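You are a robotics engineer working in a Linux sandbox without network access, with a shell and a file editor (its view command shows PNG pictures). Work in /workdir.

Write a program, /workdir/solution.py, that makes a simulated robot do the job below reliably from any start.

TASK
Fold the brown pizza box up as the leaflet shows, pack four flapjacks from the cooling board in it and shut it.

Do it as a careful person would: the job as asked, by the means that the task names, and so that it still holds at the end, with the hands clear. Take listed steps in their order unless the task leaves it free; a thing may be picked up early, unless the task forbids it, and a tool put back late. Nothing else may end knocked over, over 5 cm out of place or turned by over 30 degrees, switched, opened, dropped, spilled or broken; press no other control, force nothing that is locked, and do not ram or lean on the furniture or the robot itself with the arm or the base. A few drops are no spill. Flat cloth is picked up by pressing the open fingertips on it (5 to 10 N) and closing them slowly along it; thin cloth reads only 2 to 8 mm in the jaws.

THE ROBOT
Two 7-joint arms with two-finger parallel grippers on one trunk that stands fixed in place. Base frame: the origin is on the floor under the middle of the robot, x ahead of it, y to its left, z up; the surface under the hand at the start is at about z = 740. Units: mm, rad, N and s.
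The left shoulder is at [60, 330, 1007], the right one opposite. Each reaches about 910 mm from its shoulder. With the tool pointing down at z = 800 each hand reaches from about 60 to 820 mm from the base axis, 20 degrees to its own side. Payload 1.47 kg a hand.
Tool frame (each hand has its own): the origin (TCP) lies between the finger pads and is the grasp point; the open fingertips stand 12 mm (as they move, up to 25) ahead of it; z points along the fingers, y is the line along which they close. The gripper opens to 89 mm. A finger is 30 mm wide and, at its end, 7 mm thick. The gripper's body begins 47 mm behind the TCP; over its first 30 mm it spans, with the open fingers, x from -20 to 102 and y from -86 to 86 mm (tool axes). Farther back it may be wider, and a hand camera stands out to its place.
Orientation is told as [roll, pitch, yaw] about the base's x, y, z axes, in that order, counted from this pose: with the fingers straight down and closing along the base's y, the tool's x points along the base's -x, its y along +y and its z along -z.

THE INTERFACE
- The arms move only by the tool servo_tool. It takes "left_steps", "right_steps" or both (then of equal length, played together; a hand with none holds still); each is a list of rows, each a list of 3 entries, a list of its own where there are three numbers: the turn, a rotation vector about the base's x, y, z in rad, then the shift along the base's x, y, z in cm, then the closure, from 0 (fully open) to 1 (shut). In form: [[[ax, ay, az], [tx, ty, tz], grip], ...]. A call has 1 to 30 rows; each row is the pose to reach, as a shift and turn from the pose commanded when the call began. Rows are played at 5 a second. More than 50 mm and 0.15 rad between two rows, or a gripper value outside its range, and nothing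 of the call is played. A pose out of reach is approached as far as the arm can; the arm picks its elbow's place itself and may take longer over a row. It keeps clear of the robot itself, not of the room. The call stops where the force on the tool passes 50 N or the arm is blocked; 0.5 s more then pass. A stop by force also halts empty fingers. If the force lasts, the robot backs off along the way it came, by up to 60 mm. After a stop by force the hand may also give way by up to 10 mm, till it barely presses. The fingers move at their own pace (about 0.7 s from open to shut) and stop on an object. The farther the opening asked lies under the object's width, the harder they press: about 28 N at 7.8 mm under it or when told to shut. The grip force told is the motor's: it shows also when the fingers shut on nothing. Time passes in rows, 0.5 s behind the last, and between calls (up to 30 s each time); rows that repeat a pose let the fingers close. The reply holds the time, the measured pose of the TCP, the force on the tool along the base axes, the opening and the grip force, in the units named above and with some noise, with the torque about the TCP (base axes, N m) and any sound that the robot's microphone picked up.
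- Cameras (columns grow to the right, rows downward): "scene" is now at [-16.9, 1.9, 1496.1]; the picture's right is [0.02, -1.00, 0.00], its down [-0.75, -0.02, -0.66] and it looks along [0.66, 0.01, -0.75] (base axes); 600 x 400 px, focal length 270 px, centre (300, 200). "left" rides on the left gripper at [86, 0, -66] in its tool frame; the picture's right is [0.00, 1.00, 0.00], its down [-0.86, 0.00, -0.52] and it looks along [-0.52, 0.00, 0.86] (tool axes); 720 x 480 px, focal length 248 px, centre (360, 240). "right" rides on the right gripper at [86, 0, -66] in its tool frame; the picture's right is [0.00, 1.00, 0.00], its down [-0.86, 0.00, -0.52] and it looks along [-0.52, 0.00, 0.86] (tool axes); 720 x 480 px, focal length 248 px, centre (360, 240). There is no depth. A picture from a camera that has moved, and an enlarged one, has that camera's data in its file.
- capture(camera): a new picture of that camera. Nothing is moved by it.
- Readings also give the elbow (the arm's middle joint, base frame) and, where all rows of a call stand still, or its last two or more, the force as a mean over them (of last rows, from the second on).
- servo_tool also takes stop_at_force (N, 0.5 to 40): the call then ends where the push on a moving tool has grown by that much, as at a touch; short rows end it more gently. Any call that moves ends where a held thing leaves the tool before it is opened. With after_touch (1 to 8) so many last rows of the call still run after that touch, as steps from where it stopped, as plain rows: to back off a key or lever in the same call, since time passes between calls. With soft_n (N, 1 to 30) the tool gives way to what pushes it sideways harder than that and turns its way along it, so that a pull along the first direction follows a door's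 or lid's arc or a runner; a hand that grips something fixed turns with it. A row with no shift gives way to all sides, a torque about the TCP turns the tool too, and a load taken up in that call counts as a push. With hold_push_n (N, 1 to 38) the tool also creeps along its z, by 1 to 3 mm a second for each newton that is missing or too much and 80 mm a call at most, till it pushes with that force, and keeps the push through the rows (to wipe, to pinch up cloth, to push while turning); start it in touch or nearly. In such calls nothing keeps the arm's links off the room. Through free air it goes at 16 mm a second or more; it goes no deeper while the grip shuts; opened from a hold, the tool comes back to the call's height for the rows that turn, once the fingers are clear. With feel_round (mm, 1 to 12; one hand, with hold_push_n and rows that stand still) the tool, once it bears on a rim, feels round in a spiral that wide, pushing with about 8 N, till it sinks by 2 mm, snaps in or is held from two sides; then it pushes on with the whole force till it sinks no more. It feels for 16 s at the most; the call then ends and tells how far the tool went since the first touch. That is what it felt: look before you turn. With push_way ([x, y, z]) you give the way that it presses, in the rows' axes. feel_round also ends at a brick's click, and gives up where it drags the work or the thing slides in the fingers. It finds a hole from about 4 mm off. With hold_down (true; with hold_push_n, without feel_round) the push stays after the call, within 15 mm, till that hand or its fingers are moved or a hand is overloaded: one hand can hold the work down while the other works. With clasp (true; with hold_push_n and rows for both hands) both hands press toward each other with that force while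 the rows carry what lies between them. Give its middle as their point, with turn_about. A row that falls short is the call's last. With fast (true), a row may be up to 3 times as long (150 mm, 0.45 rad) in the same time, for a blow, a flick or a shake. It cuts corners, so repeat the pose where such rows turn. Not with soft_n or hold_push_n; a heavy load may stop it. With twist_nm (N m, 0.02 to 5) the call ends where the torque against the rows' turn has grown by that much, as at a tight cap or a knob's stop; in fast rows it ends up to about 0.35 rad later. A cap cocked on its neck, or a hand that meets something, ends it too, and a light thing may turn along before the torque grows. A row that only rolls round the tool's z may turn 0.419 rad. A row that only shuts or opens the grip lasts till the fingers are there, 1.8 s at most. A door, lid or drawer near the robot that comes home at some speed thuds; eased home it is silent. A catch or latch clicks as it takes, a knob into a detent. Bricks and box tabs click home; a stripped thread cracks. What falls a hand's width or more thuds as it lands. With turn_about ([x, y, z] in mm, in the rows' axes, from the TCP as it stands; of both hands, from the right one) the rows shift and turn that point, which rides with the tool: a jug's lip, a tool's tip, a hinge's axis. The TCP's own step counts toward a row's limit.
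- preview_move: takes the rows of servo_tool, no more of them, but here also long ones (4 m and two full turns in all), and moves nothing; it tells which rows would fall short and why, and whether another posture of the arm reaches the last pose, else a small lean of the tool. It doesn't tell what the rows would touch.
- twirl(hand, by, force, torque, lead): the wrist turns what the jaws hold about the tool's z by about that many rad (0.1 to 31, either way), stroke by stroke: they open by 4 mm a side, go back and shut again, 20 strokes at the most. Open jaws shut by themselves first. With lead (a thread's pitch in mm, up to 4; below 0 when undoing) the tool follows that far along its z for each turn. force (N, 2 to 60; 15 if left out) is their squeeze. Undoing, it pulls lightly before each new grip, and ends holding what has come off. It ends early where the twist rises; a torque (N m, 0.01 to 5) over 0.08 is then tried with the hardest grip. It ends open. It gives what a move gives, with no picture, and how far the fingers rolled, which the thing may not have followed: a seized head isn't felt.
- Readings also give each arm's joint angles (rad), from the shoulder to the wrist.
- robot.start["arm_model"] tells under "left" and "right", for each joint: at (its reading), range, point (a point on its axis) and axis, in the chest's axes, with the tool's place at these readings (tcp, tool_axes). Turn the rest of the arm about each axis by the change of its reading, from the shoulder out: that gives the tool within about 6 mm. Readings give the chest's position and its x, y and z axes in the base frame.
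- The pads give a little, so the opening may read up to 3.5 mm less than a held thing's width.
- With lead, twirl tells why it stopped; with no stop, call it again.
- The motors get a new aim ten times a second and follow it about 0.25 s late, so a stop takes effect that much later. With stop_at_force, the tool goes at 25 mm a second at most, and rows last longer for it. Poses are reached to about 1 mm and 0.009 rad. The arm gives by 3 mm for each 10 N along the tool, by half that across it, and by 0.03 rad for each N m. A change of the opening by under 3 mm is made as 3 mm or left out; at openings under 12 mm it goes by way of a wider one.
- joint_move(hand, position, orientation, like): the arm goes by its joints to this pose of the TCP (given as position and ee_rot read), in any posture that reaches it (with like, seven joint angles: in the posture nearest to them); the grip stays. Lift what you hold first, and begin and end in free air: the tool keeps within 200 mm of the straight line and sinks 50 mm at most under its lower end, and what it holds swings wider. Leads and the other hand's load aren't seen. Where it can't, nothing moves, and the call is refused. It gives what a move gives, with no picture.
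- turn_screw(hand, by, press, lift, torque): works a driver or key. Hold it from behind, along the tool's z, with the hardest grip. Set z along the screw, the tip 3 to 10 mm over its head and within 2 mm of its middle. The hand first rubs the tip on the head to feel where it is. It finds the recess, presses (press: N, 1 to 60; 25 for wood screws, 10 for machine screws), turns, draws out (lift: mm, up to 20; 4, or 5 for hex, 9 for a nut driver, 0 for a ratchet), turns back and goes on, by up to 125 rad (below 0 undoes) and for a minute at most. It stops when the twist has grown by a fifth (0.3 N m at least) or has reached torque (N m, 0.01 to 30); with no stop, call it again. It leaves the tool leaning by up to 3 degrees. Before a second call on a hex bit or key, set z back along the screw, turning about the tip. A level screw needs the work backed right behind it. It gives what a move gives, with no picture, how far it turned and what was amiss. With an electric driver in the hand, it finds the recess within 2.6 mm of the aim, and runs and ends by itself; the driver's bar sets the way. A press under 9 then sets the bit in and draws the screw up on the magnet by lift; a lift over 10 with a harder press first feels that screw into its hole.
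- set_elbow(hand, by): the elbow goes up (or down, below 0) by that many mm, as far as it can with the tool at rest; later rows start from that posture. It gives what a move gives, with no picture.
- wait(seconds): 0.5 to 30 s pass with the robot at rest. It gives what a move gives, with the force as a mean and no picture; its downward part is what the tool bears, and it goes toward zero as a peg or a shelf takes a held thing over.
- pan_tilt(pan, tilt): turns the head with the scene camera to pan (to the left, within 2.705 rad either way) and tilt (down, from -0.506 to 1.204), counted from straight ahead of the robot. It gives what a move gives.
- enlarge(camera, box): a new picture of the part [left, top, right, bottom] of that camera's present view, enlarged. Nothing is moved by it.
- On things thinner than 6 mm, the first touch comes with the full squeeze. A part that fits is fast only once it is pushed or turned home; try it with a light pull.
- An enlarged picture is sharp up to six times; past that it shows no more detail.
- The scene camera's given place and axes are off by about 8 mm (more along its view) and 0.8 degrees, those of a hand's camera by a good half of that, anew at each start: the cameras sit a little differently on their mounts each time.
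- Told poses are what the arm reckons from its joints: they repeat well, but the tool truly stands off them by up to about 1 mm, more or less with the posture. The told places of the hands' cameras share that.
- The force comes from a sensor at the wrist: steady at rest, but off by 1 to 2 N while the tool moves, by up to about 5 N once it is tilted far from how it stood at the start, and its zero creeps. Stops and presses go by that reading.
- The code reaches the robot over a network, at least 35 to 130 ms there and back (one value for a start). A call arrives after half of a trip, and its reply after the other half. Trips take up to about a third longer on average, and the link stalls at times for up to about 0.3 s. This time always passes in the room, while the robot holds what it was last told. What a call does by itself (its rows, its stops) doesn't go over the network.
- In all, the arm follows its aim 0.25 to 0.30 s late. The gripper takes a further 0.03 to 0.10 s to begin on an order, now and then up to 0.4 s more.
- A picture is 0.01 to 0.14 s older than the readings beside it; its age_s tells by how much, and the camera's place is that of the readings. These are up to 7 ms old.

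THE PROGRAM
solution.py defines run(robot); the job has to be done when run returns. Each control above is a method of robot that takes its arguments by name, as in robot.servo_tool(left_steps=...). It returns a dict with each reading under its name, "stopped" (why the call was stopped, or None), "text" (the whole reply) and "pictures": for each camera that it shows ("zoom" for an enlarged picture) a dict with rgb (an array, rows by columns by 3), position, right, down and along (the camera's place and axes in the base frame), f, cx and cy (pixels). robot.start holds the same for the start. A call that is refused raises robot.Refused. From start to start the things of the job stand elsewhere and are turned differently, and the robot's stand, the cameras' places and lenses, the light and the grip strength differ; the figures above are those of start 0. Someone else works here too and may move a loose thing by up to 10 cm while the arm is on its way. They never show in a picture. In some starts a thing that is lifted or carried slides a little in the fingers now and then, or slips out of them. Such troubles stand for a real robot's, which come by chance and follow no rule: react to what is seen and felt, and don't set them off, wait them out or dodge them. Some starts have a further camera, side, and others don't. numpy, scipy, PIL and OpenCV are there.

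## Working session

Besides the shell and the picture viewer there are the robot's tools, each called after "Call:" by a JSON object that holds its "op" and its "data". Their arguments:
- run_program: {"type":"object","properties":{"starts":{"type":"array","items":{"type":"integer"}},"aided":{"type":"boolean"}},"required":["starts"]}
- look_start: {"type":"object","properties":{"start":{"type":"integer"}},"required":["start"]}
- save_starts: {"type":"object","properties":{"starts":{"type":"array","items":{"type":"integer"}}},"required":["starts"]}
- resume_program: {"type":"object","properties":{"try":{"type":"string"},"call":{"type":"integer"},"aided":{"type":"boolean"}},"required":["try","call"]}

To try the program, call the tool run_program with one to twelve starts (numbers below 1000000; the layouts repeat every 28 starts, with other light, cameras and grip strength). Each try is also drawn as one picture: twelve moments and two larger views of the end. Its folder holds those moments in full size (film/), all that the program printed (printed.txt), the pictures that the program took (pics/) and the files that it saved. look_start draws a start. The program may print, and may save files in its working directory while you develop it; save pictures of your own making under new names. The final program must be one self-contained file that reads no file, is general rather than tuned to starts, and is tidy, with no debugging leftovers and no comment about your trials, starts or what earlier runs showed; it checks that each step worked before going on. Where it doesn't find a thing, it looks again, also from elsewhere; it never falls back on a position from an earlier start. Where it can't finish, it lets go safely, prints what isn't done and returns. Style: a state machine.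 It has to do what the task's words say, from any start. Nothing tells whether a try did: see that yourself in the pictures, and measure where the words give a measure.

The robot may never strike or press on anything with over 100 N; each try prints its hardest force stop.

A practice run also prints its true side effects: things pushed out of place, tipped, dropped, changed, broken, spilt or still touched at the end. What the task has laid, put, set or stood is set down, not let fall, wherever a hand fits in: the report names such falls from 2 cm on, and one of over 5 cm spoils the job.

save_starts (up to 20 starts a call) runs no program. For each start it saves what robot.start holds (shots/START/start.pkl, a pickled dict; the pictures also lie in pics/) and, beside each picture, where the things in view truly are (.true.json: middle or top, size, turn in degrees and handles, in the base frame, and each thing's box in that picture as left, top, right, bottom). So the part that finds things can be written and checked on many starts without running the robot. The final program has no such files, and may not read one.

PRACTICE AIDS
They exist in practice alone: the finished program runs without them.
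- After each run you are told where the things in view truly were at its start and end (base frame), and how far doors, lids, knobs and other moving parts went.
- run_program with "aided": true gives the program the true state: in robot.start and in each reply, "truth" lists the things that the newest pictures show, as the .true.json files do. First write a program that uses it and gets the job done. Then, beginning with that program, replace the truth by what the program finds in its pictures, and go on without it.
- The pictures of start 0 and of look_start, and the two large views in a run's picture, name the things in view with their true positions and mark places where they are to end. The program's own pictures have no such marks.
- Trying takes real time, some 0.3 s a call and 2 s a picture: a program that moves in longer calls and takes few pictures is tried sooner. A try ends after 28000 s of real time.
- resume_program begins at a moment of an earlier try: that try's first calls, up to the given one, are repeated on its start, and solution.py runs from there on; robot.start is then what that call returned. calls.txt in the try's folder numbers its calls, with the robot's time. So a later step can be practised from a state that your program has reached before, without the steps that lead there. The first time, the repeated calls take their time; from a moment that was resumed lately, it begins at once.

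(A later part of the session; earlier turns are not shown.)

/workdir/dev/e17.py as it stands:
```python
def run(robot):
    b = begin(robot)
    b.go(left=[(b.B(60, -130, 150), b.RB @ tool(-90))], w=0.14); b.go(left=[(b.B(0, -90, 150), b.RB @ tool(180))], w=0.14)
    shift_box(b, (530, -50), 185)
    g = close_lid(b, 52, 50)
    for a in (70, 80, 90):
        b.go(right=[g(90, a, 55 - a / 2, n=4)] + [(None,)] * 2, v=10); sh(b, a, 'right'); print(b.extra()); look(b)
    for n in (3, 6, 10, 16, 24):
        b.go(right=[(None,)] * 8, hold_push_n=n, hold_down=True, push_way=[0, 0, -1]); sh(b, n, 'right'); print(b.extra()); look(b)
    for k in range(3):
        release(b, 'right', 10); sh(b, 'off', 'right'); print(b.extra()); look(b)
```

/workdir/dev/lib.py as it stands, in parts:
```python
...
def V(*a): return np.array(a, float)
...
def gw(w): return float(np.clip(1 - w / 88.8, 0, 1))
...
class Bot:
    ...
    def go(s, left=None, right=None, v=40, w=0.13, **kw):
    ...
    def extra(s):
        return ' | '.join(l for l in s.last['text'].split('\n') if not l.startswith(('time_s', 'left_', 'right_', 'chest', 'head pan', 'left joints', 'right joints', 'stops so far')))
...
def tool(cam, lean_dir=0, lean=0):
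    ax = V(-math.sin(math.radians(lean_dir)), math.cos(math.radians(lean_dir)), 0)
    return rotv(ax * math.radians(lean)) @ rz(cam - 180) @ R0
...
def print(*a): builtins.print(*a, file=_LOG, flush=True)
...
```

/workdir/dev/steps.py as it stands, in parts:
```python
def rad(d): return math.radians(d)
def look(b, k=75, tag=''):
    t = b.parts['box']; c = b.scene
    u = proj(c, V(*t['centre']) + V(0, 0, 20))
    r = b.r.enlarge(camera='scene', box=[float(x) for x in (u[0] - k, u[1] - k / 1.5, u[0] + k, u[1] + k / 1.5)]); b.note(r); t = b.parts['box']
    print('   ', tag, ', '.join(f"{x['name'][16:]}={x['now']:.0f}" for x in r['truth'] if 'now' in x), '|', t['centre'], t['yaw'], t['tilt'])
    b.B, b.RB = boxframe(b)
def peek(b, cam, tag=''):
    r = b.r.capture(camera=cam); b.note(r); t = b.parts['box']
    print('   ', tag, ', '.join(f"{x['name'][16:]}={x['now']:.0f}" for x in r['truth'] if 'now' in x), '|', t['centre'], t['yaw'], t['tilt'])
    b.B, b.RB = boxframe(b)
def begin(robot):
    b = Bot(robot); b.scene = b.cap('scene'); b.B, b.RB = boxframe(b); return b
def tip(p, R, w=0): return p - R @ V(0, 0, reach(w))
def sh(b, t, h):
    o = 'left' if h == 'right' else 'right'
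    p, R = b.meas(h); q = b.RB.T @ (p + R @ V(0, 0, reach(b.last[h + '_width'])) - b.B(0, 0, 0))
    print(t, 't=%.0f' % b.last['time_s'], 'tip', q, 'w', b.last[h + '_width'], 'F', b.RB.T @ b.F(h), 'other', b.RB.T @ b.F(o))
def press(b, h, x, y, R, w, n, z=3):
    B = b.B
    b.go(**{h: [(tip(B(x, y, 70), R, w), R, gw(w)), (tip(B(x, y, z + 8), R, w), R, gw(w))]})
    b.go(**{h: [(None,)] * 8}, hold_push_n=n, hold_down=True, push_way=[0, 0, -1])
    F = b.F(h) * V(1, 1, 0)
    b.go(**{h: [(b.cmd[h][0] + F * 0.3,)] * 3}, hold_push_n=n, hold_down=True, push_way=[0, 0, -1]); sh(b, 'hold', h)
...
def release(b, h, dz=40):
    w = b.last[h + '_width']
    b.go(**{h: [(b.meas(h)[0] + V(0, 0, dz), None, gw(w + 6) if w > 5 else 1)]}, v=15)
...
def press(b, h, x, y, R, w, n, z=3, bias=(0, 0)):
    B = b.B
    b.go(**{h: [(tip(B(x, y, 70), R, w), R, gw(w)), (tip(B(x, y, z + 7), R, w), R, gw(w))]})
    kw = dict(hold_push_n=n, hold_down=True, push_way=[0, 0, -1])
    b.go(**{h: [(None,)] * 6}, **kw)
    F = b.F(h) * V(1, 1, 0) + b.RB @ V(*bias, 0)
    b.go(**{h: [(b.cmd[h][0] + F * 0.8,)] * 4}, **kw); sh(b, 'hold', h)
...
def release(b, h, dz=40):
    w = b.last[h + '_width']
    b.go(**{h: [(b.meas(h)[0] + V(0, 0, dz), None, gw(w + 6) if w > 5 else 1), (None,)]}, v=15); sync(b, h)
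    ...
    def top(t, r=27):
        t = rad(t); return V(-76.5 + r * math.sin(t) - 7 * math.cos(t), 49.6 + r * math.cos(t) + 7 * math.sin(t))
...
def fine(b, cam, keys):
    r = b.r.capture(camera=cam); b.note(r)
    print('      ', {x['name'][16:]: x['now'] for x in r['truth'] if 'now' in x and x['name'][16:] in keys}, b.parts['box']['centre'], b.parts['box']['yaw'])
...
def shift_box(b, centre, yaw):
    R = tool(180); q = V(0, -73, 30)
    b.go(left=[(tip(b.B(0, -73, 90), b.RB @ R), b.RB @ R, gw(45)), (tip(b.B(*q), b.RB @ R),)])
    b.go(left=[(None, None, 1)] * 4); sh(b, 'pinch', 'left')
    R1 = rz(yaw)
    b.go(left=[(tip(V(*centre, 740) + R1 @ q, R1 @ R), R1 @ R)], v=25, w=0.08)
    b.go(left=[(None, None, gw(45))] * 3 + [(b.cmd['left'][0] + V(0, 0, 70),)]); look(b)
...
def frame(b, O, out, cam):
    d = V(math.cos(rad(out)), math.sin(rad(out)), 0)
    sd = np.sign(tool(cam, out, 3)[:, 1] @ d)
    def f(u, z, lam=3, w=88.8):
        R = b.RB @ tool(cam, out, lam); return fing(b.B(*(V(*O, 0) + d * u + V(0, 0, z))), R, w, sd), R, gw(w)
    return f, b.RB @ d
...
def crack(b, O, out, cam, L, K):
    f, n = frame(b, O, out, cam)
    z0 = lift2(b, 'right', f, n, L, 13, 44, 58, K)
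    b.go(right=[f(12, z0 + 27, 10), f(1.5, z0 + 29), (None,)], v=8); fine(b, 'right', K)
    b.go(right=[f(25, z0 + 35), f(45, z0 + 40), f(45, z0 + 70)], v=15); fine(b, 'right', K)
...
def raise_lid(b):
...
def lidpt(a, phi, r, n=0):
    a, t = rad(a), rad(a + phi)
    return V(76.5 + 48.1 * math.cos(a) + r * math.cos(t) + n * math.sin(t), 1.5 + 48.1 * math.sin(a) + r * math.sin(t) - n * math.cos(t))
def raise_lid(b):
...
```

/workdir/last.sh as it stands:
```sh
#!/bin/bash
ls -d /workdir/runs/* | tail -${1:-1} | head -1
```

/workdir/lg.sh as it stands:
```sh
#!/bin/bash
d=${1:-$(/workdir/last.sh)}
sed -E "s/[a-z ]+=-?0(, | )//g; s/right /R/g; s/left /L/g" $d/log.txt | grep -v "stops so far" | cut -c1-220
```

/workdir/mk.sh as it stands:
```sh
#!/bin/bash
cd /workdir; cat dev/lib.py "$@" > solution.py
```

Call:
{"op": "resume_program", "data": {"try": "047_start6", "call": 277, "aided": true}}

```text
start 6: the program ran to its end; ended at 449 s after 9 calls; force stops 0; side effects: none; picture: runs/050_start6/film.png
truly, at the start (base frame, mm): brown pizza box middle [524.0, -147.0, 741.0], turned -168.0 degrees; flapjack middle [707.0, 121.0, 759.0], turned -85.0 degrees; brown pizza box inside top [524.0, -149.0, 743.0], turned -168.0 degrees; flapjack middle [553.0, 125.0, 759.0], turned -89.0 degrees; flapjack middle [630.0, 147.0, 759.0], turned -95.0 degrees; flapjack middle [784.0, 143.0, 759.0], turned -93.0 degrees; brown pizza box right side middle [421.0, -168.0, 741.0], turned to -0.0 degrees (shut 90.0, open 0.0); brown pizza box right front ear middle [400.0, -68.0, 741.0], turned to -0.0 degrees (shut 90.0, open 0.0); brown pizza box right back ear middle [441.0, -266.0, 741.0], turned to 0.0 degrees (shut 90.0, open 0.0);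 brown pizza box front wall middle [504.0, -48.0, 741.0], turned to -0.0 degrees (shut 90.0, open 0.0); brown pizza box wall top middle [498.0, -21.0, 741.0], turned to -0.0 degrees (shut 90.0, open 0.0); brown pizza box back wall middle [544.0, -246.0, 741.0], turned to -0.0 degrees (shut 90.0, open 0.0); brown pizza box inner wall middle [493.0, 5.0, 741.0], turned to 0.0 degrees (shut 90.0, open 0.0); brown pizza box left side middle [628.0, -126.0, 741.0], turned to -0.0 degrees (shut 90.0, open 0.0); brown pizza box left front ear middle [607.0, -25.0, 741.0], turned to -0.0 degrees (shut 90.0, open 0.0); brown pizza box right lid wing middle [471.0, -361.0, 741.0], turned to 0.0 degrees (shut 90.0, open 0.0)
truly, at the end (base frame, mm): brown pizza box middle [530.0, -50.0, 742.0], turned -175.0 degrees; flapjack middle [703.0, 129.0, 759.0], turned -89.0 degrees; brown pizza box inside top [530.0, -52.0, 743.0], turned -175.0 degrees; flapjack middle [550.0, 142.0, 759.0], turned -92.0 degrees; flapjack middle [629.0, 159.0, 759.0], turned -99.0 degrees; flapjack middle [782.0, 147.0, 759.0], turned -97.0 degrees; brown pizza box right front ear middle [471.0, 18.0, 766.0], turned to 89.6 degrees (shut 90.0, open 0.0); brown pizza box right side middle [448.0, -57.0, 766.0], turned to 89.4 degrees (shut 90.0, open 0.0); brown pizza box wall top middle [523.0, 23.0, 790.0], turned to 82.0 degrees (shut 90.0, open 0.0); brown pizza box right lid wing middle [458.0, -126.0, 846.0], turned to 87.8 degrees (shut 90.0, open 0.0); brown pizza box inner wall middle [524.0, 19.0, 767.0], turned to 97.0 degrees (shut 90.0, open 0.0); brown pizza box front wall middle [523.0, 26.0, 766.0], turned to 89.5 degrees (shut 90.0, open 0.0); brown pizza box lid flap middle [534.0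, -101.0, 908.0], turned to 99.1 degrees (shut 90.0, open 0.0); brown pizza box right back ear middle [482.0, -129.0, 766.0], turned to 86.6 degrees (shut 90.0, open 0.0); brown pizza box lid middle [537.0, -138.0, 848.0], turned to 54.9 degrees (shut 90.0, open 0.0); brown pizza box back wall middle [538.0, -142.0, 760.0], turned to 50.5 degrees (shut 90.0, open 0.0)
truly, parts that move: brown pizza box right side turns from 90 (shut) to 0 (open) degrees: -0 at the start, -0 to 89.4 on the way, 89.4 at the end; brown pizza box right front ear turns from 90 (shut) to 0 (open) degrees: -0 at the start, -0 to 89.6 on the way, 89.6 at the end; brown pizza box right back ear turns from 90 (shut) to 0 (open) degrees: 0 at the start, 0 to 86.7 on the way, 86.6 at the end; brown pizza box front wall turns from 90 (shut) to 0 (open) degrees: -0 at the start, -0 to 89.6 on the way, 89.5 at the end; brown pizza box wall top turns from 90 (shut) to 0 (open) degrees: -0 at the start, -0 to 83.4 on the way, 82 at the end; brown pizza box back wall turns from 90 (shut) to 0 (open) degrees: -0 at the start, -0 to 50.6 on the way, 50.5 at the end; brown pizza box inner wall turns from 90 (shut) to 0 (open) degrees: 0 at the start, 0 to 97.1 on the way, 97 at the end; brown pizza box left side turns from 90 (shut) to 0 (open) degrees: -0 at the start, -0 to 89.4 on the way, 89.4 at the end
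```

```bash
cd /workdir; ./lg.sh; tail -1 $(./last.sh)/calls.txt
```

```text
pinch t=439 tip [  1.4 -73.3  30.1] w 9.5 F [ 0.7 -0.3 -0.3] other [-1.1  0.2  0.2]
     wall top=82, inner wall=97, front wall=90, Rfront ear=90, lid flap=99, Rside=89, Lside=89, lid=55, Llid wing=95, Rlid wing=88 | [530.0, -50.0, 742.0] -175.0 0
  off L[399.1  11.6 867.7] [456.8  16.9 793.3] Lhand out of reach, approached as far as the arm can: row 23 (row 23: the arm would meet the robot's body; short by 2.0 mm and 0.175 rad)
286 448.8 s servo_tool
```

```bash
cd /workdir; cat >> dev/steps.py <<'E'
def close_lid(b, a0, p0):
    B, RB = b.B, b.RB
    R = RB @ tool(-90, -90, 20); p = tip(B(0, -94, 32), R, 88.8)
    b.go(left=[(p + V(0, 0, 80), R, 0), (p,)], w=0.14)
    def g(a, phi, lam, r=120, n=8):
        R1 = b.RB @ tool(180, 90, lam); P = lidpt(a, phi, r, n); return tip(b.B(0, *P), R1), R1, 1
    b.go(right=[g(a0, p0, 40, 190, 50), g(a0, p0, 40, 135, 25)], w=0.14); look(b)
    b.go(right=[g(a, p, 40, r) for a, p, r in zip(np.linspace(a0, 90, 4), np.linspace(p0, max(p0, 60), 4), np.linspace(135, 112, 4))] + [(None,)], v=20); sh(b, 'up', 'right'); print(b.extra()); look(b)
    b.go(left=[(p - R[:, 2] * 90,)], v=20); look(b)
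    return g
E
python3 - <<'E'
s=open('dev/e17.py').read()
s=s.replace("    b.go(left=[(b.B(60, -130, 150), b.RB @ tool(-90))], w=0.14); b.go(left=[(b.B(0, -90, 150), b.RB @ tool(180))], w=0.14)\n    shift_box(b, (530, -50), 185)\n","    b.go(left=[(b.B(60, -130, 150), b.RB @ tool(-90))], w=0.14)\n").replace("close_lid(b, 52, 50)","close_lid(b, 50, 55)")
open('dev/e17.py','w').write(s)
E
./mk.sh dev/steps.py dev/e17.py; tail -3 runs/050_start6/calls.txt
```

```text
284 442.5 s servo_tool
285 442.6 s enlarge
286 448.8 s servo_tool
```

Call:
{"op": "resume_program", "data": {"try": "050_start6", "call": 285, "aided": true}}

```text
start 6: the program ran to its end; ended at 478 s after 31 calls; force stops 3, the hardest at 68 N; side effects: bake board was pushed out of place; bake box lid is still touched; bake box flap is still touched; bake box left dust is still touched; picture: runs/051_start6/film.png
truly, at the start (base frame, mm): brown pizza box middle [524.0, -147.0, 741.0], turned -168.0 degrees; flapjack middle [707.0, 121.0, 759.0], turned -85.0 degrees; brown pizza box inside top [524.0, -149.0, 743.0], turned -168.0 degrees; flapjack middle [553.0, 125.0, 759.0], turned -89.0 degrees; flapjack middle [630.0, 147.0, 759.0], turned -95.0 degrees; flapjack middle [784.0, 143.0, 759.0], turned -93.0 degrees; brown pizza box right side middle [421.0, -168.0, 741.0], turned to -0.0 degrees (shut 90.0, open 0.0); brown pizza box right front ear middle [400.0, -68.0, 741.0], turned to -0.0 degrees (shut 90.0, open 0.0); brown pizza box right back ear middle [441.0, -266.0, 741.0], turned to 0.0 degrees (shut 90.0, open 0.0); brown pizza box front wall middle [504.0, -48.0, 741.0], turned to -0.0 degrees (shut 90.0, open 0.0); brown pizza box wall top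 middle [498.0, -21.0, 741.0], turned to -0.0 degrees (shut 90.0, open 0.0); brown pizza box back wall middle [544.0, -246.0, 741.0], turned to -0.0 degrees (shut 90.0, open 0.0); brown pizza box inner wall middle [493.0, 5.0, 741.0], turned to 0.0 degrees (shut 90.0, open 0.0); brown pizza box left side middle [628.0, -126.0, 741.0], turned to -0.0 degrees (shut 90.0, open 0.0); brown pizza box left front ear middle [607.0, -25.0, 741.0], turned to -0.0 degrees (shut 90.0, open 0.0); brown pizza box right lid wing middle [471.0, -361.0, 741.0], turned to 0.0 degrees (shut 90.0, open 0.0)
truly, at the end (base frame, mm): brown pizza box middle [509.0, 278.0, 750.0], turned -168.0 degrees; flapjack middle [729.0, 232.0, 759.0], turned -134.0 degrees; brown pizza box inside top [510.0, 276.0, 752.0], turned -168.0 degrees; flapjack middle [628.0, 348.0, 759.0], turned -137.0 degrees; flapjack middle [697.0, 305.0, 759.0], turned -144.0 degrees; flapjack middle [797.0, 188.0, 759.0], turned -142.0 degrees; brown pizza box lid middle [539.0, 147.0, 841.0], turned to 42.4 degrees (shut 90.0, open 0.0); brown pizza box lid flap middle [540.0, 143.0, 896.0], turned to 149.7 degrees (shut 90.0, open 0.0); brown pizza box left lid wing middle [612.0, 180.0, 847.0], turned to 85.5 degrees (shut 90.0, open 0.0); brown pizza box right lid wing middle [460.0, 147.0, 849.0], turned to 89.0 degrees (shut 90.0, open 0.0); brown pizza box back wall middle [530.0, 184.0, 758.0], turned to 36.8 degrees (shut 90.0, open 0.0); brown pizza box left back ear middle [578.0, 216.0, 768.0], turned to 87.8 degrees (shut 90.0, open 0.0); brown pizza box right back ear middle [472.0, 192.0, 770.0], turned to 85.6 degrees (shut 90.0, open 0.0); brown pizza box left side middle [589.0, 294.0, 773.0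], turned to 91.6 degrees (shut 90.0, open 0.0); brown pizza box right side middle [430.0, 260.0, 775.0], turned to 89.9 degrees (shut 90.0, open 0.0); brown pizza box wall top middle [495.0, 347.0, 804.0], turned to 81.7 degrees (shut 90.0, open 0.0)
truly, parts that move: brown pizza box right side turns from 90 (shut) to 0 (open) degrees: -0 at the start, -0 to 90.1 on the way, 89.9 at the end; brown pizza box right front ear turns from 90 (shut) to 0 (open) degrees: -0 at the start, -0 to 89.6 on the way, 89.6 at the end; brown pizza box right back ear turns from 90 (shut) to 0 (open) degrees: 0 at the start, 0 to 91.3 on the way, 85.6 at the end; brown pizza box front wall turns from 90 (shut) to 0 (open) degrees: -0 at the start, -0 to 90 on the way, 89.5 at the end; brown pizza box wall top turns from 90 (shut) to 0 (open) degrees: -0 at the start, -0 to 83.4 on the way, 81.7 at the end; brown pizza box back wall turns from 90 (shut) to 0 (open) degrees: -0 at the start, -0 to 61.6 on the way, 36.8 at the end; brown pizza box inner wall turns from 90 (shut) to 0 (open) degrees: 0 at the start, 0 to 97.3 on the way, 97.3 at the end; brown pizza box left side turns from 90 (shut) to 0 (open) degrees: -0 at the start, -0 to 91.6 on the way, 91.6 at the end
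```

```bash
cd /workdir; ./lg.sh; tail -1 $(./last.sh)/calls.txt
```

```text
     wall top=82, front wall=90, inner wall=97, Rfront ear=90, lid flap=99, lid=55, Llid wing=95, Rlid wing=88, Lside=89, Rside=89 | [530.0, -50.0, 742.0] -175.0 0
  stopped: stopped in row 9 (Rhand): the force on the tool passed its limit at 68 N (the readings are from after the stop); the commanded pose is now the measured one
up t=452 tip [-12.6  14.9 151.7] w 0.0 F [-2.6  2.2  4.4] other [-1.  -2.8 -0.5]
stopped in row 9 (Rhand): the force on the tool passed its limit at 68 N (the readings are from after the stop); the commanded pose is now the measured one
     wall top=82, front wall=90, inner wall=97, lid flap=99, Rfront ear=90, lid=63, Llid wing=98, Rlid wing=89, Lside=92, Rside=90 | [538.0, -32.0, 741.0] -173.0 0
     lid flap=99, lid=62, wall top=82, Llid wing=96, Rlid wing=89, front wall=90, inner wall=97, Rfront ear=90, back wall=61, Lback ear=89 | [537.0, -29.0, 742.0] -174.0 0
70 t=457 tip [ -2.7 -32.5 100.4] w 0.0 F [-0.   5.3 11.3] other [ 0.8 -2.9 -2.7]

     lid=62, lid flap=102, Llid wing=95, wall top=82, Rlid wing=89, back wall=62, inner wall=97, Lback ear=89, front wall=90, Rback ear=91 | [528.0, 70.0, 741.0] -179.0 0
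  stopped: stopped in row 13 (Rhand): the force on the tool passed its limit at 54 N (the readings are from after the stop); the commanded pose is now the measured one
80 t=460 tip [-11.3 -15.7  77.9] w 0.0 F [-2.2  2.5  1.7] other [ 1.7 -2.8 -0.8]
stopped in row 13 (Rhand): the force on the tool passed its limit at 54 N (the readings are from after the stop); the commanded pose is now the measured one
     lid=66, lid flap=172, Llid wing=95, Rlid wing=89, back wall=41, Rback ear=86, Lback ear=88, Lside=92, Rside=90, wall top=82 | [520.0, 190.0, 742.0] -170.0 0
  stopped: stopped in row 8 (Rhand): the force on the tool passed its limit at 54 N (the readings are from after the stop); the commanded pose is now the measured one
90 t=462 tip [-13.6  75.   71.5] w 0.0 F [-2.   2.7  1.5] other [ 1.4 -4.  -0.4]
Rhand out of reach, approached as far as the arm can: row 8 (row 8: the arm would meet the other arm; short by 10.0 mm and 0.017 rad) | stopped in row 8 (Rhand): the force on the tool passed its limit at 54 N (the readin
     lid=76, lid flap=172, Llid wing=95, back wall=37, Rlid wing=89, Rback ear=86, Lback ear=88, Lside=92, Rside=90, wall top=82 | [522.0, 224.0, 746.0] -168.0 3
3 t=464 tip [ -1.9 110.2  70.3] w 0.0 F [-0.7  2.1  2.6] other [-0.6 -2.4 -1.3]

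     lid=77, lid flap=172, Llid wing=95, back wall=37, Rlid wing=89, Rback ear=86, Lback ear=88, Lside=92, Rside=90, wall top=82 | [522.0, 223.0, 745.0] -168.0 3
6 t=467 tip [ -2.9 109.8  66.3] w 0.0 F [-0.3  3.6  4.7] other [-0.4 -3.1 -2.5]

     lid=78, lid flap=172, Llid wing=95, back wall=36, Rlid wing=89, Rback ear=86, Lback ear=88, Lside=92, Rside=90, wall top=82 | [522.0, 224.0, 746.0] -168.0 3
10 t=469 tip [ -3.9 111.9  57.8] w 0.0 F [-0.8  5.4  7.2] other [ 0.4 -4.5 -3.5]

     lid=79, lid flap=172, back wall=34, Llid wing=95, Rlid wing=89, Lback ear=88, Rback ear=86, Lside=92, Rside=90, wall top=82 | [521.0, 227.0, 746.0] -168.0 3
16 t=472 tip [ -6.3 116.9  44.5] w 0.0 F [ 0.1  8.9 10.7] other [-0.3 -6.6 -5.1]

     lid=81, lid flap=172, back wall=32, Llid wing=95, Rlid wing=89, Lback ear=88, Rback ear=86, Lside=92, Rside=90, wall top=82 | [519.0, 230.0, 746.0] -167.0 3
24 t=474 tip [ -1.3 117.8   1.7] w 0.0 F [-0.3  4.3  0.8] other [-0.3 -3.7 -0.3]

     lid=46, lid flap=158, Llid wing=94, Rlid wing=89, back wall=30, Lback ear=88, Rback ear=85, Lside=92, Rside=90, wall top=82 | [509.0, 290.0, 749.0] -168.0 6
sync R[-0.8 -1.6 -6.6]
off t=475 tip [  0.5 180.    5.1] w 0.0 F [-1.8  3.9 -2.7] other [ 1.4 -3.8  2.4]

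     lid=45, lid flap=156, Llid wing=93, Rlid wing=89, back wall=33, Lback ear=88, Rback ear=85, Lside=92, Rside=90, wall top=82 | [508.0, 285.0, 749.0] -168.0 6
sync R[-0.5 -0.9 -2.5]
off t=476 tip [ -0.8 176.2  12.6] w 0.0 F [-1.5  5.2 -4.7] other [ 1.2 -5.1  4.1]

     lid=44, lid flap=154, Llid wing=89, back wall=36, Rlid wing=89, Lback ear=88, Rback ear=86, Lside=92, Rside=90, wall top=82 | [509.0, 279.0, 749.0] -168.0 5
off t=478 tip [ -0.9 171.8  21.6] w 0.0 F [-1.4  6.4 -5.6] other [ 1.1 -6.1  5.1]

     lid=42, lid flap=150, Llid wing=86, Rlid wing=89, back wall=37, Lback ear=88, Rback ear=86, Lside=92, Rside=90, wall top=82 | [509.0, 278.0, 750.0] -168.0 4
316 477.6 s enlarge
```

```bash
cd /workdir; sed -n 229,250p runs/047_start6/calls.txt
cat >> dev/steps.py <<'E'
def close_lid(b, a0):
    B, RB = b.B, b.RB
    R = RB @ tool(-90, -90, 30); p = tip(B(0, -59, 62), R, 88.8)
    b.go(left=[(p + V(0, 0, 60), R, 0), (p,)], w=0.14)
    b.go(left=[(None,)] * 6, hold_push_n=10, hold_down=True, push_way=[0, 0, -1]); sh(b, 'hold', 'left'); look(b)
    def g(a, phi, lam, r=120, n=8):
        R1 = b.RB @ tool(180, 90, lam); P = lidpt(a, phi, r, n); return tip(b.B(0, *P), R1), R1, 1
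    b.go(right=[(b.B(0, 300, 200), b.RB @ tool(180, 90, 30), 1), g(35, 0, 60, 200, 20), g(20, 0, 65, 170, 20), g(22, 0, 65, 125, 15)], w=0.14)
    b.go(right=[g(a, 0, 55, 125) for a in (35, 50, 70, 90)] + [g(90, a, 55 - a / 2) for a in (15, 30, 45)] + [(None,)], v=20); sh(b, 'up', 'right'); print(b.extra()); look(b)
    release(b, 'left', 12); b.go(left=[(p + b.RB @ V(0, -80, 40),)]); look(b)
    return g
E
cat > dev/e17.py <<'E'
def run(robot):
    b = begin(robot)
    g = close_lid(b, 22)
    for a in (60, 70, 80, 90):
        b.go(right=[g(90, a, 55 - a / 2, n=4)] + [(None,)] * 2, v=10); sh(b, a, 'right'); print(b.extra()); look(b)
        if b.last['stopped']: return
    for n in (3, 6, 10, 16, 24):
        b.go(right=[(None,)] * 8, hold_push_n=n, hold_down=True, push_way=[0, 0, -1]); sh(b, n, 'right'); print(b.extra()); look(b)
    for k in range(3):
        release(b, 'right', 10); sh(b, 'off', 'right'); print(b.extra()); look(b)
E
./mk.sh dev/steps.py dev/e17.py
```

```text
229 355.3 s capture
230 357.1 s servo_tool
231 358.6 s servo_tool
232 360.4 s servo_tool
233 361.9 s servo_tool
234 362.0 s enlarge
235 364.1 s servo_tool
236 366.4 s servo_tool
237 368.0 s servo_tool
238 369.9 s servo_tool
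239 376.5 s servo_tool
240 377.6 s servo_tool
241 377.7 s enlarge
242 381.1 s servo_tool
243 381.2 s enlarge
244 383.1 s servo_tool
245 383.2 s enlarge
246 387.2 s servo_tool
247 389.1 s servo_tool
248 389.2 s enlarge
249 393.9 s servo_tool
250 394.0 s enlarge
```

Call:
{"op": "resume_program", "data": {"try": "047_start6", "call": 245, "aided": true}}

```text
start 6: the program ran to its end; ended at 423 s after 34 calls; force stops 0; side effects: bake box lid is still touched; picture: runs/052_start6/film.png
truly, at the start (base frame, mm): brown pizza box middle [524.0, -147.0, 741.0], turned -168.0 degrees; flapjack middle [707.0, 121.0, 759.0], turned -85.0 degrees; brown pizza box inside top [524.0, -149.0, 743.0], turned -168.0 degrees; flapjack middle [553.0, 125.0, 759.0], turned -89.0 degrees; flapjack middle [630.0, 147.0, 759.0], turned -95.0 degrees; flapjack middle [784.0, 143.0, 759.0], turned -93.0 degrees; brown pizza box right side middle [421.0, -168.0, 741.0], turned to -0.0 degrees (shut 90.0, open 0.0); brown pizza box right front ear middle [400.0, -68.0, 741.0], turned to -0.0 degrees (shut 90.0, open 0.0); brown pizza box right back ear middle [441.0, -266.0, 741.0], turned to 0.0 degrees (shut 90.0, open 0.0); brown pizza box front wall middle [504.0, -48.0, 741.0], turned to -0.0 degrees (shut 90.0, open 0.0); brown pizza box wall top middle [498.0, -21.0, 741.0], turned to -0.0 degrees (shut 90.0, open 0.0); brown pizza box back wall middle [544.0, -246.0, 741.0], turned to -0.0 degrees (shut 90.0, open 0.0); brown pizza box inner wall middle [493.0, 5.0, 741.0], turned to 0.0 degrees (shut 90.0, open 0.0); brown pizza box left side middle [628.0, -126.0, 741.0], turned to -0.0 degrees (shut 90.0, open 0.0); brown pizza box left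 front ear middle [607.0, -25.0, 741.0], turned to -0.0 degrees (shut 90.0, open 0.0); brown pizza box right lid wing middle [471.0, -361.0, 741.0], turned to 0.0 degrees (shut 90.0, open 0.0)
truly, at the end (base frame, mm): brown pizza box middle [509.0, -6.0, 741.0], turned 178.0 degrees; flapjack middle [707.0, 122.0, 759.0], turned -86.0 degrees; flapjack middle [553.0, 126.0, 759.0], turned -89.0 degrees; flapjack middle [630.0, 148.0, 759.0], turned -96.0 degrees; flapjack middle [784.0, 144.0, 759.0], turned -93.0 degrees; brown pizza box wall top middle [511.0, 68.0, 790.0], turned to 84.2 degrees (shut 90.0, open 0.0); brown pizza box lid flap middle [510.0, 57.0, 780.0], turned to 99.2 degrees (shut 90.0, open 0.0); brown pizza box lid middle [509.0, -12.0, 795.0], turned to 87.9 degrees (shut 90.0, open 0.0); brown pizza box inner wall middle [511.0, 64.0, 767.0], turned to 94.9 degrees (shut 90.0, open 0.0); brown pizza box front wall middle [511.0, 71.0, 766.0], turned to 89.4 degrees (shut 90.0, open 0.0); brown pizza box left front ear middle [563.0, 66.0, 766.0], turned to 89.6 degrees (shut 90.0, open 0.0); brown pizza box left lid wing middle [584.0, -10.0, 777.0], turned to 95.5 degrees (shut 90.0, open 0.0); brown pizza box right lid wing middle [432.0, -6.0, 777.0], turned to 90.4 degrees (shut 90.0, open 0.0); brown pizza box right side middle [427.0, -3.0, 766.0], turned to 89.5 degrees (shut 90.0, open 0.0); brown pizza box left side middle [590.0, -8.0, 766.0], turned to 89.5 degrees (shut 90.0, open 0.0); brown pizza box back wall middle [507.0, -83.0, 766.0], turned to 87.9 degrees (shut 90.0, open 0.0)
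truly, parts that move: brown pizza box right side turns from 90 (shut) to 0 (open) degrees: -0 at the start, -0 to 89.5 on the way, 89.5 at the end; brown pizza box right front ear turns from 90 (shut) to 0 (open) degrees: -0 at the start, -0 to -0 on the way, -0 at the end; brown pizza box right back ear turns from 90 (shut) to 0 (open) degrees: 0 at the start, 0 to 90 on the way, 90 at the end; brown pizza box front wall turns from 90 (shut) to 0 (open) degrees: -0 at the start, -0 to 89.6 on the way, 89.4 at the end; brown pizza box wall top turns from 90 (shut) to 0 (open) degrees: -0 at the start, -0 to 85.2 on the way, 84.2 at the end; brown pizza box back wall turns from 90 (shut) to 0 (open) degrees: -0 at the start, -0 to 90.6 on the way, 87.9 at the end; brown pizza box inner wall turns from 90 (shut) to 0 (open) degrees: 0 at the start, 0 to 94.9 on the way, 94.9 at the end; brown pizza box left side turns from 90 (shut) to 0 (open) degrees: -0 at the start, -0 to 89.5 on the way, 89.5 at the end
```

```bash
cd /workdir; ./lg.sh; tail -1 $(./last.sh)/calls.txt
```

```text
hold t=387 tip [ -0.7 -58.1  58.2] w 89.1 F [ 2.3 -0.   8.8] other [-0.6  0.   0.3]
     wall top=84, inner wall=95, front wall=90, Rlid wing=90, Lside=89, Rside=89, lid flap=99, lid=-1, Lback ear=80, Rback ear=82 | [515.0, -23.0, 741.0] -177.0 0
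up t=397 tip [ -0.1  -1.9 141. ] w 0.0 F [-1.4  0.7  0.7] other [ 2.2 -0.8  9.5]

     wall top=84, inner wall=95, front wall=90, lid flap=99, lid=41, Rlid wing=90, Llid wing=96, Lside=89, Rside=89, back wall=90 | [516.0, -23.0, 742.0] -177.0 0
sync L[-0.2  0.8 -6.6]
     lid flap=99, lid=40, wall top=84, Llid wing=96, Rlid wing=90, front wall=89, inner wall=95, back wall=90, Rback ear=90, Lback ear=90 | [515.0, -21.0, 741.0] -177.0 0
60 t=402 tip [ -0.1 -25.  113.3] w 0.0 F [-0.9  0.4  0.7] other [ 0.6 -0.  -0.3]

     lid=55, lid flap=99, wall top=84, Llid wing=96, Rlid wing=90, front wall=89, inner wall=95, back wall=90, Lside=89, Rside=89 | [514.0, -10.0, 742.0] -178.0 0
70 t=404 tip [ -0.  -34.   94.6] w 0.0 F [-1.   0.4  0.8] other [ 0.3 -0.1 -0.4]

     lid=67, lid flap=99, wall top=84, Llid wing=96, Rlid wing=90, front wall=89, inner wall=95, Lside=89, Rside=89, back wall=90 | [510.0, -5.0, 743.0] 179.0 1
80 t=405 tip [  0.3 -40.2  75.1] w 0.0 F [-0.5 -0.1  0.8] other [ 0.6  0.  -0.3]

     lid flap=99, lid=78, wall top=84, inner wall=95, front wall=89, Llid wing=96, Rlid wing=90, Lside=89, Rside=89, back wall=90 | [509.0, -5.0, 741.0] 178.0 0
90 t=408 tip [ -0.2 -42.8  54.4] w 0.0 F [-0.9 -0.2  0.8] other [ 0.4 -0.1 -0.4]

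     wall top=84, lid=88, lid flap=99, inner wall=95, front wall=89, Llid wing=96, Rlid wing=90, Lside=89, Rside=89, back wall=90 | [509.0, -5.0, 741.0] 178.0 0
3 t=410 tip [  0.9 -43.1  49.3] w 0.0 F [-0.7 -0.8  1.2] other [ 0.5 -0.1 -0.4]

     wall top=84, lid=90, lid flap=99, inner wall=95, front wall=89, Llid wing=96, Rlid wing=90, Rside=89, Lside=89, back wall=90 | [509.0, -5.0, 741.0] 178.0 0
6 t=413 tip [  0.8 -42.9  44.7] w 0.0 F [1.  1.3 5.8] other [ 0.4 -0.1 -0.4]

     wall top=84, lid=92, lid flap=99, inner wall=95, front wall=89, Llid wing=96, Rlid wing=90, Rside=90, Lside=90, back wall=90 | [509.0, -5.0, 741.0] 178.0 0
10 t=415 tip [ -0.2 -43.6  44.5] w 0.0 F [2.7 2.7 9.8] other [ 0.4 -0.1 -0.4]

     wall top=84, lid=92, lid flap=99, inner wall=95, front wall=89, Llid wing=96, Rlid wing=90, Rside=90, Lside=90, back wall=90 | [510.0, -5.0, 741.0] 178.0 0
16 t=417 tip [  0.7 -43.6  44.2] w 0.0 F [ 3.4  3.7 15.6] other [ 0.5 -0.2 -0.4]

     wall top=84, lid=92, lid flap=100, inner wall=95, front wall=89, Llid wing=96, Rlid wing=90, Rside=90, Lside=90, back wall=91 | [510.0, -5.0, 741.0] 178.0 0
24 t=420 tip [  0.8 -43.7  44.1] w 0.0 F [ 6.8  6.7 23.8] other [ 0.4 -0.2 -0.5]

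     wall top=84, lid=92, lid flap=101, inner wall=95, front wall=89, Llid wing=96, Rlid wing=90, Rside=90, Lside=90, back wall=91 | [510.0, -5.0, 741.0] 178.0 0
sync R[ 0.  -0.1 -9.5]
off t=421 tip [  0.8 -43.6  44.6] w 0.0 F [-0.1  0.2  7.3] other [ 0.5 -0.2 -0.5]

     wall top=84, lid=92, lid flap=101, inner wall=95, front wall=89, Llid wing=96, Rlid wing=90, Rside=90, Lside=90, back wall=90 | [510.0, -5.0, 741.0] 178.0 0
sync R[-1.3 -0.3 -4.8]
off t=422 tip [  2.1 -43.2  49.8] w 0.0 F [-0.8 -0.   0.5] other [ 0.3 -0.4 -0.5]

     wall top=84, lid flap=99, lid=91, inner wall=95, front wall=89, Rlid wing=90, Llid wing=96, Rside=90, Lside=90, back wall=90 | [509.0, -6.0, 742.0] 178.0 0
off t=423 tip [  0.6 -44.4  59.9] w 0.0 F [-0.8 -0.1  0.9] other [ 0.4 -0.1 -0.8]

     wall top=84, lid flap=99, lid=88, inner wall=95, front wall=89, Llid wing=96, Rlid wing=90, Rside=90, Lside=90, back wall=88 | [509.0, -6.0, 742.0] 178.0 0
279 423.3 s enlarge
```

```bash
cd /workdir
cat > dev/e18.py <<'E'
def run(robot):
    b = begin(robot)
    Rl = b.RB @ tool(-90, -90, 20)
    press(b, 'left', 0, 152, Rl, 50, 30); peek(b, 'right')
    flatten(b, (-77.3, 222), 180, 90, ('left lid wing', 'lid', 'back wall'), 140)
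    flatten(b, (77.3, 222), 0, 90, ('right lid wing', 'lid', 'back wall'), 140)
    release(b, 'left', 60); look(b)
    b.go(right=[(b.B(0, 330, 160), b.RB @ tool(180), 0)])
    press(b, 'left', 20, 170, b.RB @ tool(-90, -90, 25), 0, 37, bias=(0, 4)); peek(b, 'right')
    K = ('lid flap', 'lid', 'back wall')
    crack(b, (-25, 267.7), 90, 180, 39.8, K)
    flatten(b, (0, 267.7), 90, 180, K, 150)
    release(b, 'left', 60); look(b)
    b.go(left=[(b.B(0, 100, 150), b.RB @ tool(-90, -90, 25), 1), (b.B(0, -20, 150),)])
    press(b, 'left', -30, -20, b.RB @ tool(-90, -90, 25), 0, 20); look(b)
    b.go(right=[(b.B(60, 280, 150), b.RB @ tool(-130))], w=0.14)
    raise_lid(b)
    release(b, 'left', 70); look(b)
    g = close_lid(b, 22)
    R = b.RB @ tool(180, -90, 55)
    b.go(left=[(tip(b.B(0, -130, 80), R), R, 1)], w=0.14); look(b)
E
cat >> dev/steps.py <<'E'
def flatten(b, O, out, cam, K, peak=178, lean=8):
    f0, n = frame(b, O, out, cam)
    f = lambda u, z, lam=3: f0(u + 7, z, lam, 0)
    def arc(th, r, lam=3):
        t = rad(th); return f(r * math.cos(t) + 1.5 * math.sin(t), 1.5 + r * math.sin(t) - 1.5 * math.cos(t), lam)
    b.go(right=[f(46, 70, lean), f(44, 18, lean)])
    b.go(right=[f(30, 20, lean), f(15, 26, lean), arc(90, 27, 5)] + [arc(t, np.interp(t, [120, 165], [28, 23])) for t in np.linspace(105, peak, 6)] + [(None,)] * 25, v=8); sh(b, 'over', 'right'); fine(b, 'right', K)
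    b.go(right=[arc(peak - 20, 26), arc(95, 32), arc(70, 35), f(40, 75)], v=15); fine(b, 'right', K)
E
./mk.sh dev/steps.py dev/e18.py
```

```text
(no output)
```

Call:
{"op": "resume_program", "data": {"try": "042_start6", "call": 173, "aided": true}}

```text
start 6: the program ran to its end; ended at 396 s after 71 calls; force stops 1, the hardest at 55 N; side effects: none; picture: runs/053_start6/film.png
truly, at the start (base frame, mm): brown pizza box middle [524.0, -147.0, 741.0], turned -168.0 degrees; flapjack middle [707.0, 121.0, 759.0], turned -85.0 degrees; brown pizza box inside top [524.0, -149.0, 743.0], turned -168.0 degrees; flapjack middle [553.0, 125.0, 759.0], turned -89.0 degrees; flapjack middle [630.0, 147.0, 759.0], turned -95.0 degrees; flapjack middle [784.0, 143.0, 759.0], turned -93.0 degrees; brown pizza box right side middle [421.0, -168.0, 741.0], turned to -0.0 degrees (shut 90.0, open 0.0); brown pizza box right front ear middle [400.0, -68.0, 741.0], turned to -0.0 degrees (shut 90.0, open 0.0); brown pizza box right back ear middle [441.0, -266.0, 741.0], turned to 0.0 degrees (shut 90.0, open 0.0); brown pizza box front wall middle [504.0, -48.0, 741.0], turned to -0.0 degrees (shut 90.0, open 0.0); brown pizza box wall top middle [498.0, -21.0, 741.0], turned to -0.0 degrees (shut 90.0, open 0.0); brown pizza box back wall middle [544.0, -246.0, 741.0], turned to -0.0 degrees (shut 90.0, open 0.0); brown pizza box inner wall middle [493.0, 5.0, 741.0], turned to 0.0 degrees (shut 90.0, open 0.0); brown pizza box left side middle [628.0, -126.0, 741.0], turned to -0.0 degrees (shut 90.0, open 0.0); brown pizza box left front ear middle [607.0, -25.0, 741.0], turned to -0.0 degrees (shut 90.0, open 0.0); brown pizza box right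 lid wing middle [471.0, -361.0, 741.0], turned to 0.0 degrees (shut 90.0, open 0.0)
truly, at the end (base frame, mm): brown pizza box middle [497.0, 16.0, 742.0], turned 177.0 degrees; flapjack middle [706.0, 130.0, 759.0], turned -89.0 degrees; brown pizza box inside top [497.0, 14.0, 743.0], turned 177.0 degrees; flapjack middle [552.0, 142.0, 759.0], turned -92.0 degrees; flapjack middle [631.0, 160.0, 759.0], turned -99.0 degrees; flapjack middle [784.0, 148.0, 759.0], turned -97.0 degrees; brown pizza box wall top middle [501.0, 89.0, 790.0], turned to 85.4 degrees (shut 90.0, open 0.0); brown pizza box front wall middle [501.0, 92.0, 766.0], turned to 89.4 degrees (shut 90.0, open 0.0); brown pizza box inner wall middle [501.0, 85.0, 766.0], turned to 93.7 degrees (shut 90.0, open 0.0); brown pizza box left back ear middle [547.0, -66.0, 766.0], turned to 79.7 degrees (shut 90.0, open 0.0); brown pizza box left side middle [578.0, 11.0, 766.0], turned to 89.0 degrees (shut 90.0, open 0.0); brown pizza box right back ear middle [437.0, -58.0, 766.0], turned to 80.9 degrees (shut 90.0, open 0.0); brown pizza box back wall middle [491.0, -85.0, 742.0], turned to -0.2 degrees (shut 90.0, open 0.0); brown pizza box right side middle [415.0, 20.0, 766.0], turned to 89.0 degrees (shut 90.0, open 0.0); cooling board middle [668.0, 146.0, 745.0], turned -95.0 degrees; brown pizza box left lid wing middle [567.0, -188.0, 759.0], turned to 75.1 degrees (shut 90.0, open 0.0)
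truly, parts that move: brown pizza box right side turns from 90 (shut) to 0 (open) degrees: -0 at the start, -0 to 89 on the way, 89 at the end; brown pizza box right front ear turns from 90 (shut) to 0 (open) degrees: -0 at the start, -0 to -0 on the way, -0 at the end; brown pizza box right back ear turns from 90 (shut) to 0 (open) degrees: 0 at the start, 0 to 81 on the way, 80.9 at the end; brown pizza box front wall turns from 90 (shut) to 0 (open) degrees: -0 at the start, -0 to 90.4 on the way, 89.4 at the end; brown pizza box wall top turns from 90 (shut) to 0 (open) degrees: -0 at the start, -0 to 85.4 on the way, 85.4 at the end; brown pizza box back wall turns from 90 (shut) to 0 (open) degrees: -0 at the start, -0.9 to -0 on the way, -0.2 at the end; brown pizza box inner wall turns from 90 (shut) to 0 (open) degrees: 0 at the start, 0 to 93.9 on the way, 93.7 at the end; brown pizza box left side turns from 90 (shut) to 0 (open) degrees: -0 at the start, -0 to 89 on the way, 89 at the end
```

```bash
cd /workdir; ./lg.sh; tail -1 $(./last.sh)/calls.txt
```

```text
hold t=284 tip [ -1.3 154.7   7.7] w 52.7 F [ 3.7 -0.8 29.1] other [-0.1  0.5 -0.1]
Lback ear=80, Rback ear=81, Llid wing=41, Rlid wing=39,Lside=89, Rside=89, inner wall=94, wall top=85, front wall=89 | [520.0, -32.0, 742.0] -178.0 0
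over t=294 tip [-64.8 221.2  24. ] w 0.0 F [3.  1.2 9. ] other [ 3.7 -1.2 29.9]
       {'Llid wing': 130.2, 'back wall': -0.1, 'lid': 0.1} [520.0, -32.0, 742.0] -178.0
       {'back wall': -0.1, 'lid': 0.1, 'Llid wing': 75.2} [520.0, -32.0, 742.0] -178.0
  stopped: stopped in row 8 (Rhand): the force on the tool passed its limit at 55 N (the readings are from after the stop); the commanded pose is now the measured one
over t=303 tip [ 93.3 219.6  29.8] w 0.0 F [ 0.4 -1.2  0.7] other [-0.2 -1.1  3.8]
       {'Rlid wing': 45.9, 'back wall': -0.0, 'lid': 0.0} [521.0, -30.0, 742.0] -174.0
       {'back wall': -0.0, 'lid': 0.0, 'Rlid wing': 37.4} [521.0, -31.0, 742.0] -174.0
sync L[ 3.7  0.8 -0.8]
Rlid wing=37, Rback ear=81, Lback ear=80, Llid wing=75,Rside=89, Lside=89, wall top=85, inner wall=94 | [520.0, -30.0, 742.0] -174.0 0
hold t=317 tip [ 16.9 175.3   9. ] w 0.0 F [ 2.6 -3.7 36.1] other [-0.1  0.5 -0.1]
Rlid wing=37, Rback ear=81, Llid wing=75, Lback ear=80,Rside=89, Lside=89, inner wall=94, wall top=85 | [523.0, -34.0, 742.0] -174.0 0
preload u=29.4 F=12.8 t=323 tip [-26.2 262.7   3. ] w 89.1 F [-0.1 13.2  0.2] other [ 2.6 -3.6 36.3]
first t=325 tip [-26.1 255.3  24.1] w 89.1 F [ 1.5 13.8  5.1] other [ 2.4 -3.7 36.1]
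       {'lid flap': 35.0, 'lid': 0.1, 'back wall': -0.1} [523.0, -34.0, 742.0] -174.0
set t=328 tip [-26.  269.3   3.1] w 88.7 F [-0.3  0.4  0.1] other [ 2.6 -3.4 35.8]
       {'lid flap': 13.4, 'lid': 0.1, 'back wall': -0.1} [523.0, -34.0, 742.0] -174.0
top t=330 tip [-26.8 245.5  38. ] w 89.1 F [-0.3  5.2  1.8] other [ 2.5 -3.8 36.3]
       {'lid flap': 57.5, 'lid': 0.1, 'back wall': -0.1} [523.0, -34.0, 742.0] -174.0
       {'lid': 0.1, 'lid flap': 86.5, 'back wall': -0.1} [523.0, -34.0, 742.0] -174.0
       {'lid': 0.1, 'back wall': -0.1, 'lid flap': 42.9} [523.0, -34.0, 742.0] -174.0
over t=344 tip [ -2.3 254.4  16.3] w 0.0 F [-0.2  0.9  3.5] other [ 2.4 -3.5 35.8]
       {'lid flap': 141.7, 'lid': 0.1, 'back wall': -0.1} [523.0, -34.0, 742.0] -174.0
       {'lid': 0.1, 'back wall': -0.1, 'lid flap': 82.5} [523.0, -34.0, 742.0] -174.0
sync L[ -7.8   7.6 -33.1]
Rback ear=81, Rlid wing=37, lid flap=82, Lback ear=80, Llid wing=75, Rside=89, Lside=89, inner wall=94, wall top=85, front wall=89 | [518.0, -28.0, 742.0] -174.0 0
hold t=356 tip [-30.9 -18.2   9. ] w 0.0 F [ 0.7  0.8 20.4] other [-0.1  0.2  0.1]
     inner wall=94, front wall=89, wall top=85, Lside=89, lid flap=82, Lback ear=80, Rside=89, Rback ear=81,Llid wing=75, Rlid wing=37 | [519.0, -29.0, 741.0] -174.0 0
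pinch t=364 tip [ 74.8 190.6  17.6] w 0.0 F [-1.9 -0.   0.5] other [ 0.9  0.7 20.5]
62 t=372 tip [ 73.8 116.5 109. ] w 0.0 F [ 0.6  0.  -0.3] other [ 0.7  1.  20.5]

     inner wall=94, front wall=89, wall top=85, Lside=89, Lback ear=80, Rback ear=81, Rside=89,Rlid wing=29,lid flap=82 | [519.0, -29.0, 741.0] -174.0 0
     inner wall=94, front wall=89, wall top=85, Lside=89, Lback ear=80, Rside=89, Rback ear=81,Rlid wing=29,lid flap=82 | [519.0, -29.0, 741.0] -174.0 0
sync L[ -5.8   3.6 -15. ]
     wall top=85, inner wall=94, front wall=89, Lside=89, Rside=89, Lback ear=80, Rback ear=81,Rlid wing=30,lid flap=82 | [517.0, -27.0, 741.0] -174.0 0
hold t=380 tip [  0.6 -57.7  58.9] w 89.1 F [ 3.5 -0.5  9.9] other [-0.6 -0.   0.1]
     wall top=85, inner wall=94, front wall=90, Rside=89, Lside=89, Rback ear=81, Lback ear=80, Rlid wing=30,| [517.0, -27.0, 741.0] -174.0 0
up t=390 tip [ -1.4  -1.8 139.7] w 0.0 F [-1.4 -0.3  0.2] other [0.6 0.1 0.5]

     wall top=85, inner wall=94, front wall=89, Lside=89, Rside=89, Lback ear=80, Rback ear=81,| [511.0, -11.0, 742.0] -177.0 0
sync L[  1.4  -1.3 -16.6]
     wall top=85, front wall=89, inner wall=94, Lback ear=80, Lside=89, Rside=89, Rback ear=81,Llid wing=75 | [497.0, 16.0, 742.0] 177.0 0
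     wall top=85, front wall=89, inner wall=94, Lback ear=80, Lside=89, Rback ear=81,Rside=89, Llid wing=75 | [497.0, 16.0, 742.0] 177.0 0
244 396.3 s enlarge
```

```bash
cd /workdir
cat >> dev/steps.py <<'E'
def flatten(b, O, out, cam, K, peak=178, lean=8, w=88.8):
    f, n = frame(b, O, out, cam)
    def arc(th, r, lam=3, w=w):
        t = rad(th); return f(r * math.cos(t) + 1.5 * math.sin(t), 1.5 + r * math.sin(t) - 1.5 * math.cos(t), lam, w)
    b.go(right=[f(42, 70, lean), f(40, 19, lean)])
    b.go(right=[f(28, 22, lean), f(15, 27, lean), arc(90, 29, 5, 88.8)], v=10)
    if w < 88: b.go(right=[arc(90, 29, 5, x) for x in np.linspace(88, w, 6)], v=10)
    b.go(right=[arc(t, np.interp(t, [120, 165], [29, 27])) for t in np.linspace(105, peak, 6)] + [(None,)] * 25, v=8); sh(b, 'over', 'right'); fine(b, 'right', K)
    b.go(right=[arc(peak - 20, 28), arc(95, 32), arc(70, 35), f(40, 75, 3, w)], v=15); fine(b, 'right', K)
def close_lid(b, a0):
    B, RB = b.B, b.RB
    R = RB @ tool(180); p = tip(B(0, -73, 30), R)
    b.go(left=[(p + V(0, 0, 80), R, gw(36)), (p,)], w=0.14); b.go(left=[(None, None, 1)] * 4); sh(b, 'hold', 'left'); look(b)
    def g(a, phi, lam, r=120, n=8):
        R1 = b.RB @ tool(180, 90, lam); P = lidpt(a, phi, r, n); return tip(b.B(0, *P), R1), R1, 1
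    b.go(right=[(b.B(0, 300, 200), b.RB @ tool(180, 90, 30), 1), g(35, 0, 60, 200, 20), g(20, 0, 65, 170, 20), g(22, 0, 65, 125, 15)], w=0.14)
    b.go(right=[g(a, 0, 55, 125) for a in (35, 50, 70, 90)] + [g(90, a, 55 - a / 2) for a in (15, 27)] + [(None,)] * 5, v=20); sh(b, 'up', 'right'); print(b.extra()); look(b)
    R = RB @ tool(180, -90, 20)
    b.go(left=[(None, None, gw(24))] * 3 + [(p + V(0, 0, 35),), (tip(B(0, -100, 65), R), R, 1), (tip(B(0, -88, 35), R),)], v=20); look(b)
    b.go(right=[g(90, a, 55 - a / 2, r) for a, r in ((40, 116), (55, 112))] + [(None,)], v=12); sh(b, 55, 'right'); print(b.extra()); look(b)
    return g
E
sed -i 's/K, 150)/K, 150, w=45)/; s/wall.), 140)/wall'"'"'), 135)/' dev/e18.py; grep -n flatten dev/e18.py
./mk.sh dev/steps.py dev/e18.py
```

```text
5:    flatten(b, (-77.3, 222), 180, 90, ('left lid wing', 'lid', 'back wall'), 135)
6:    flatten(b, (77.3, 222), 0, 90, ('right lid wing', 'lid', 'back wall'), 135)
12:    flatten(b, (0, 267.7), 90, 180, K, 150, w=45)
```

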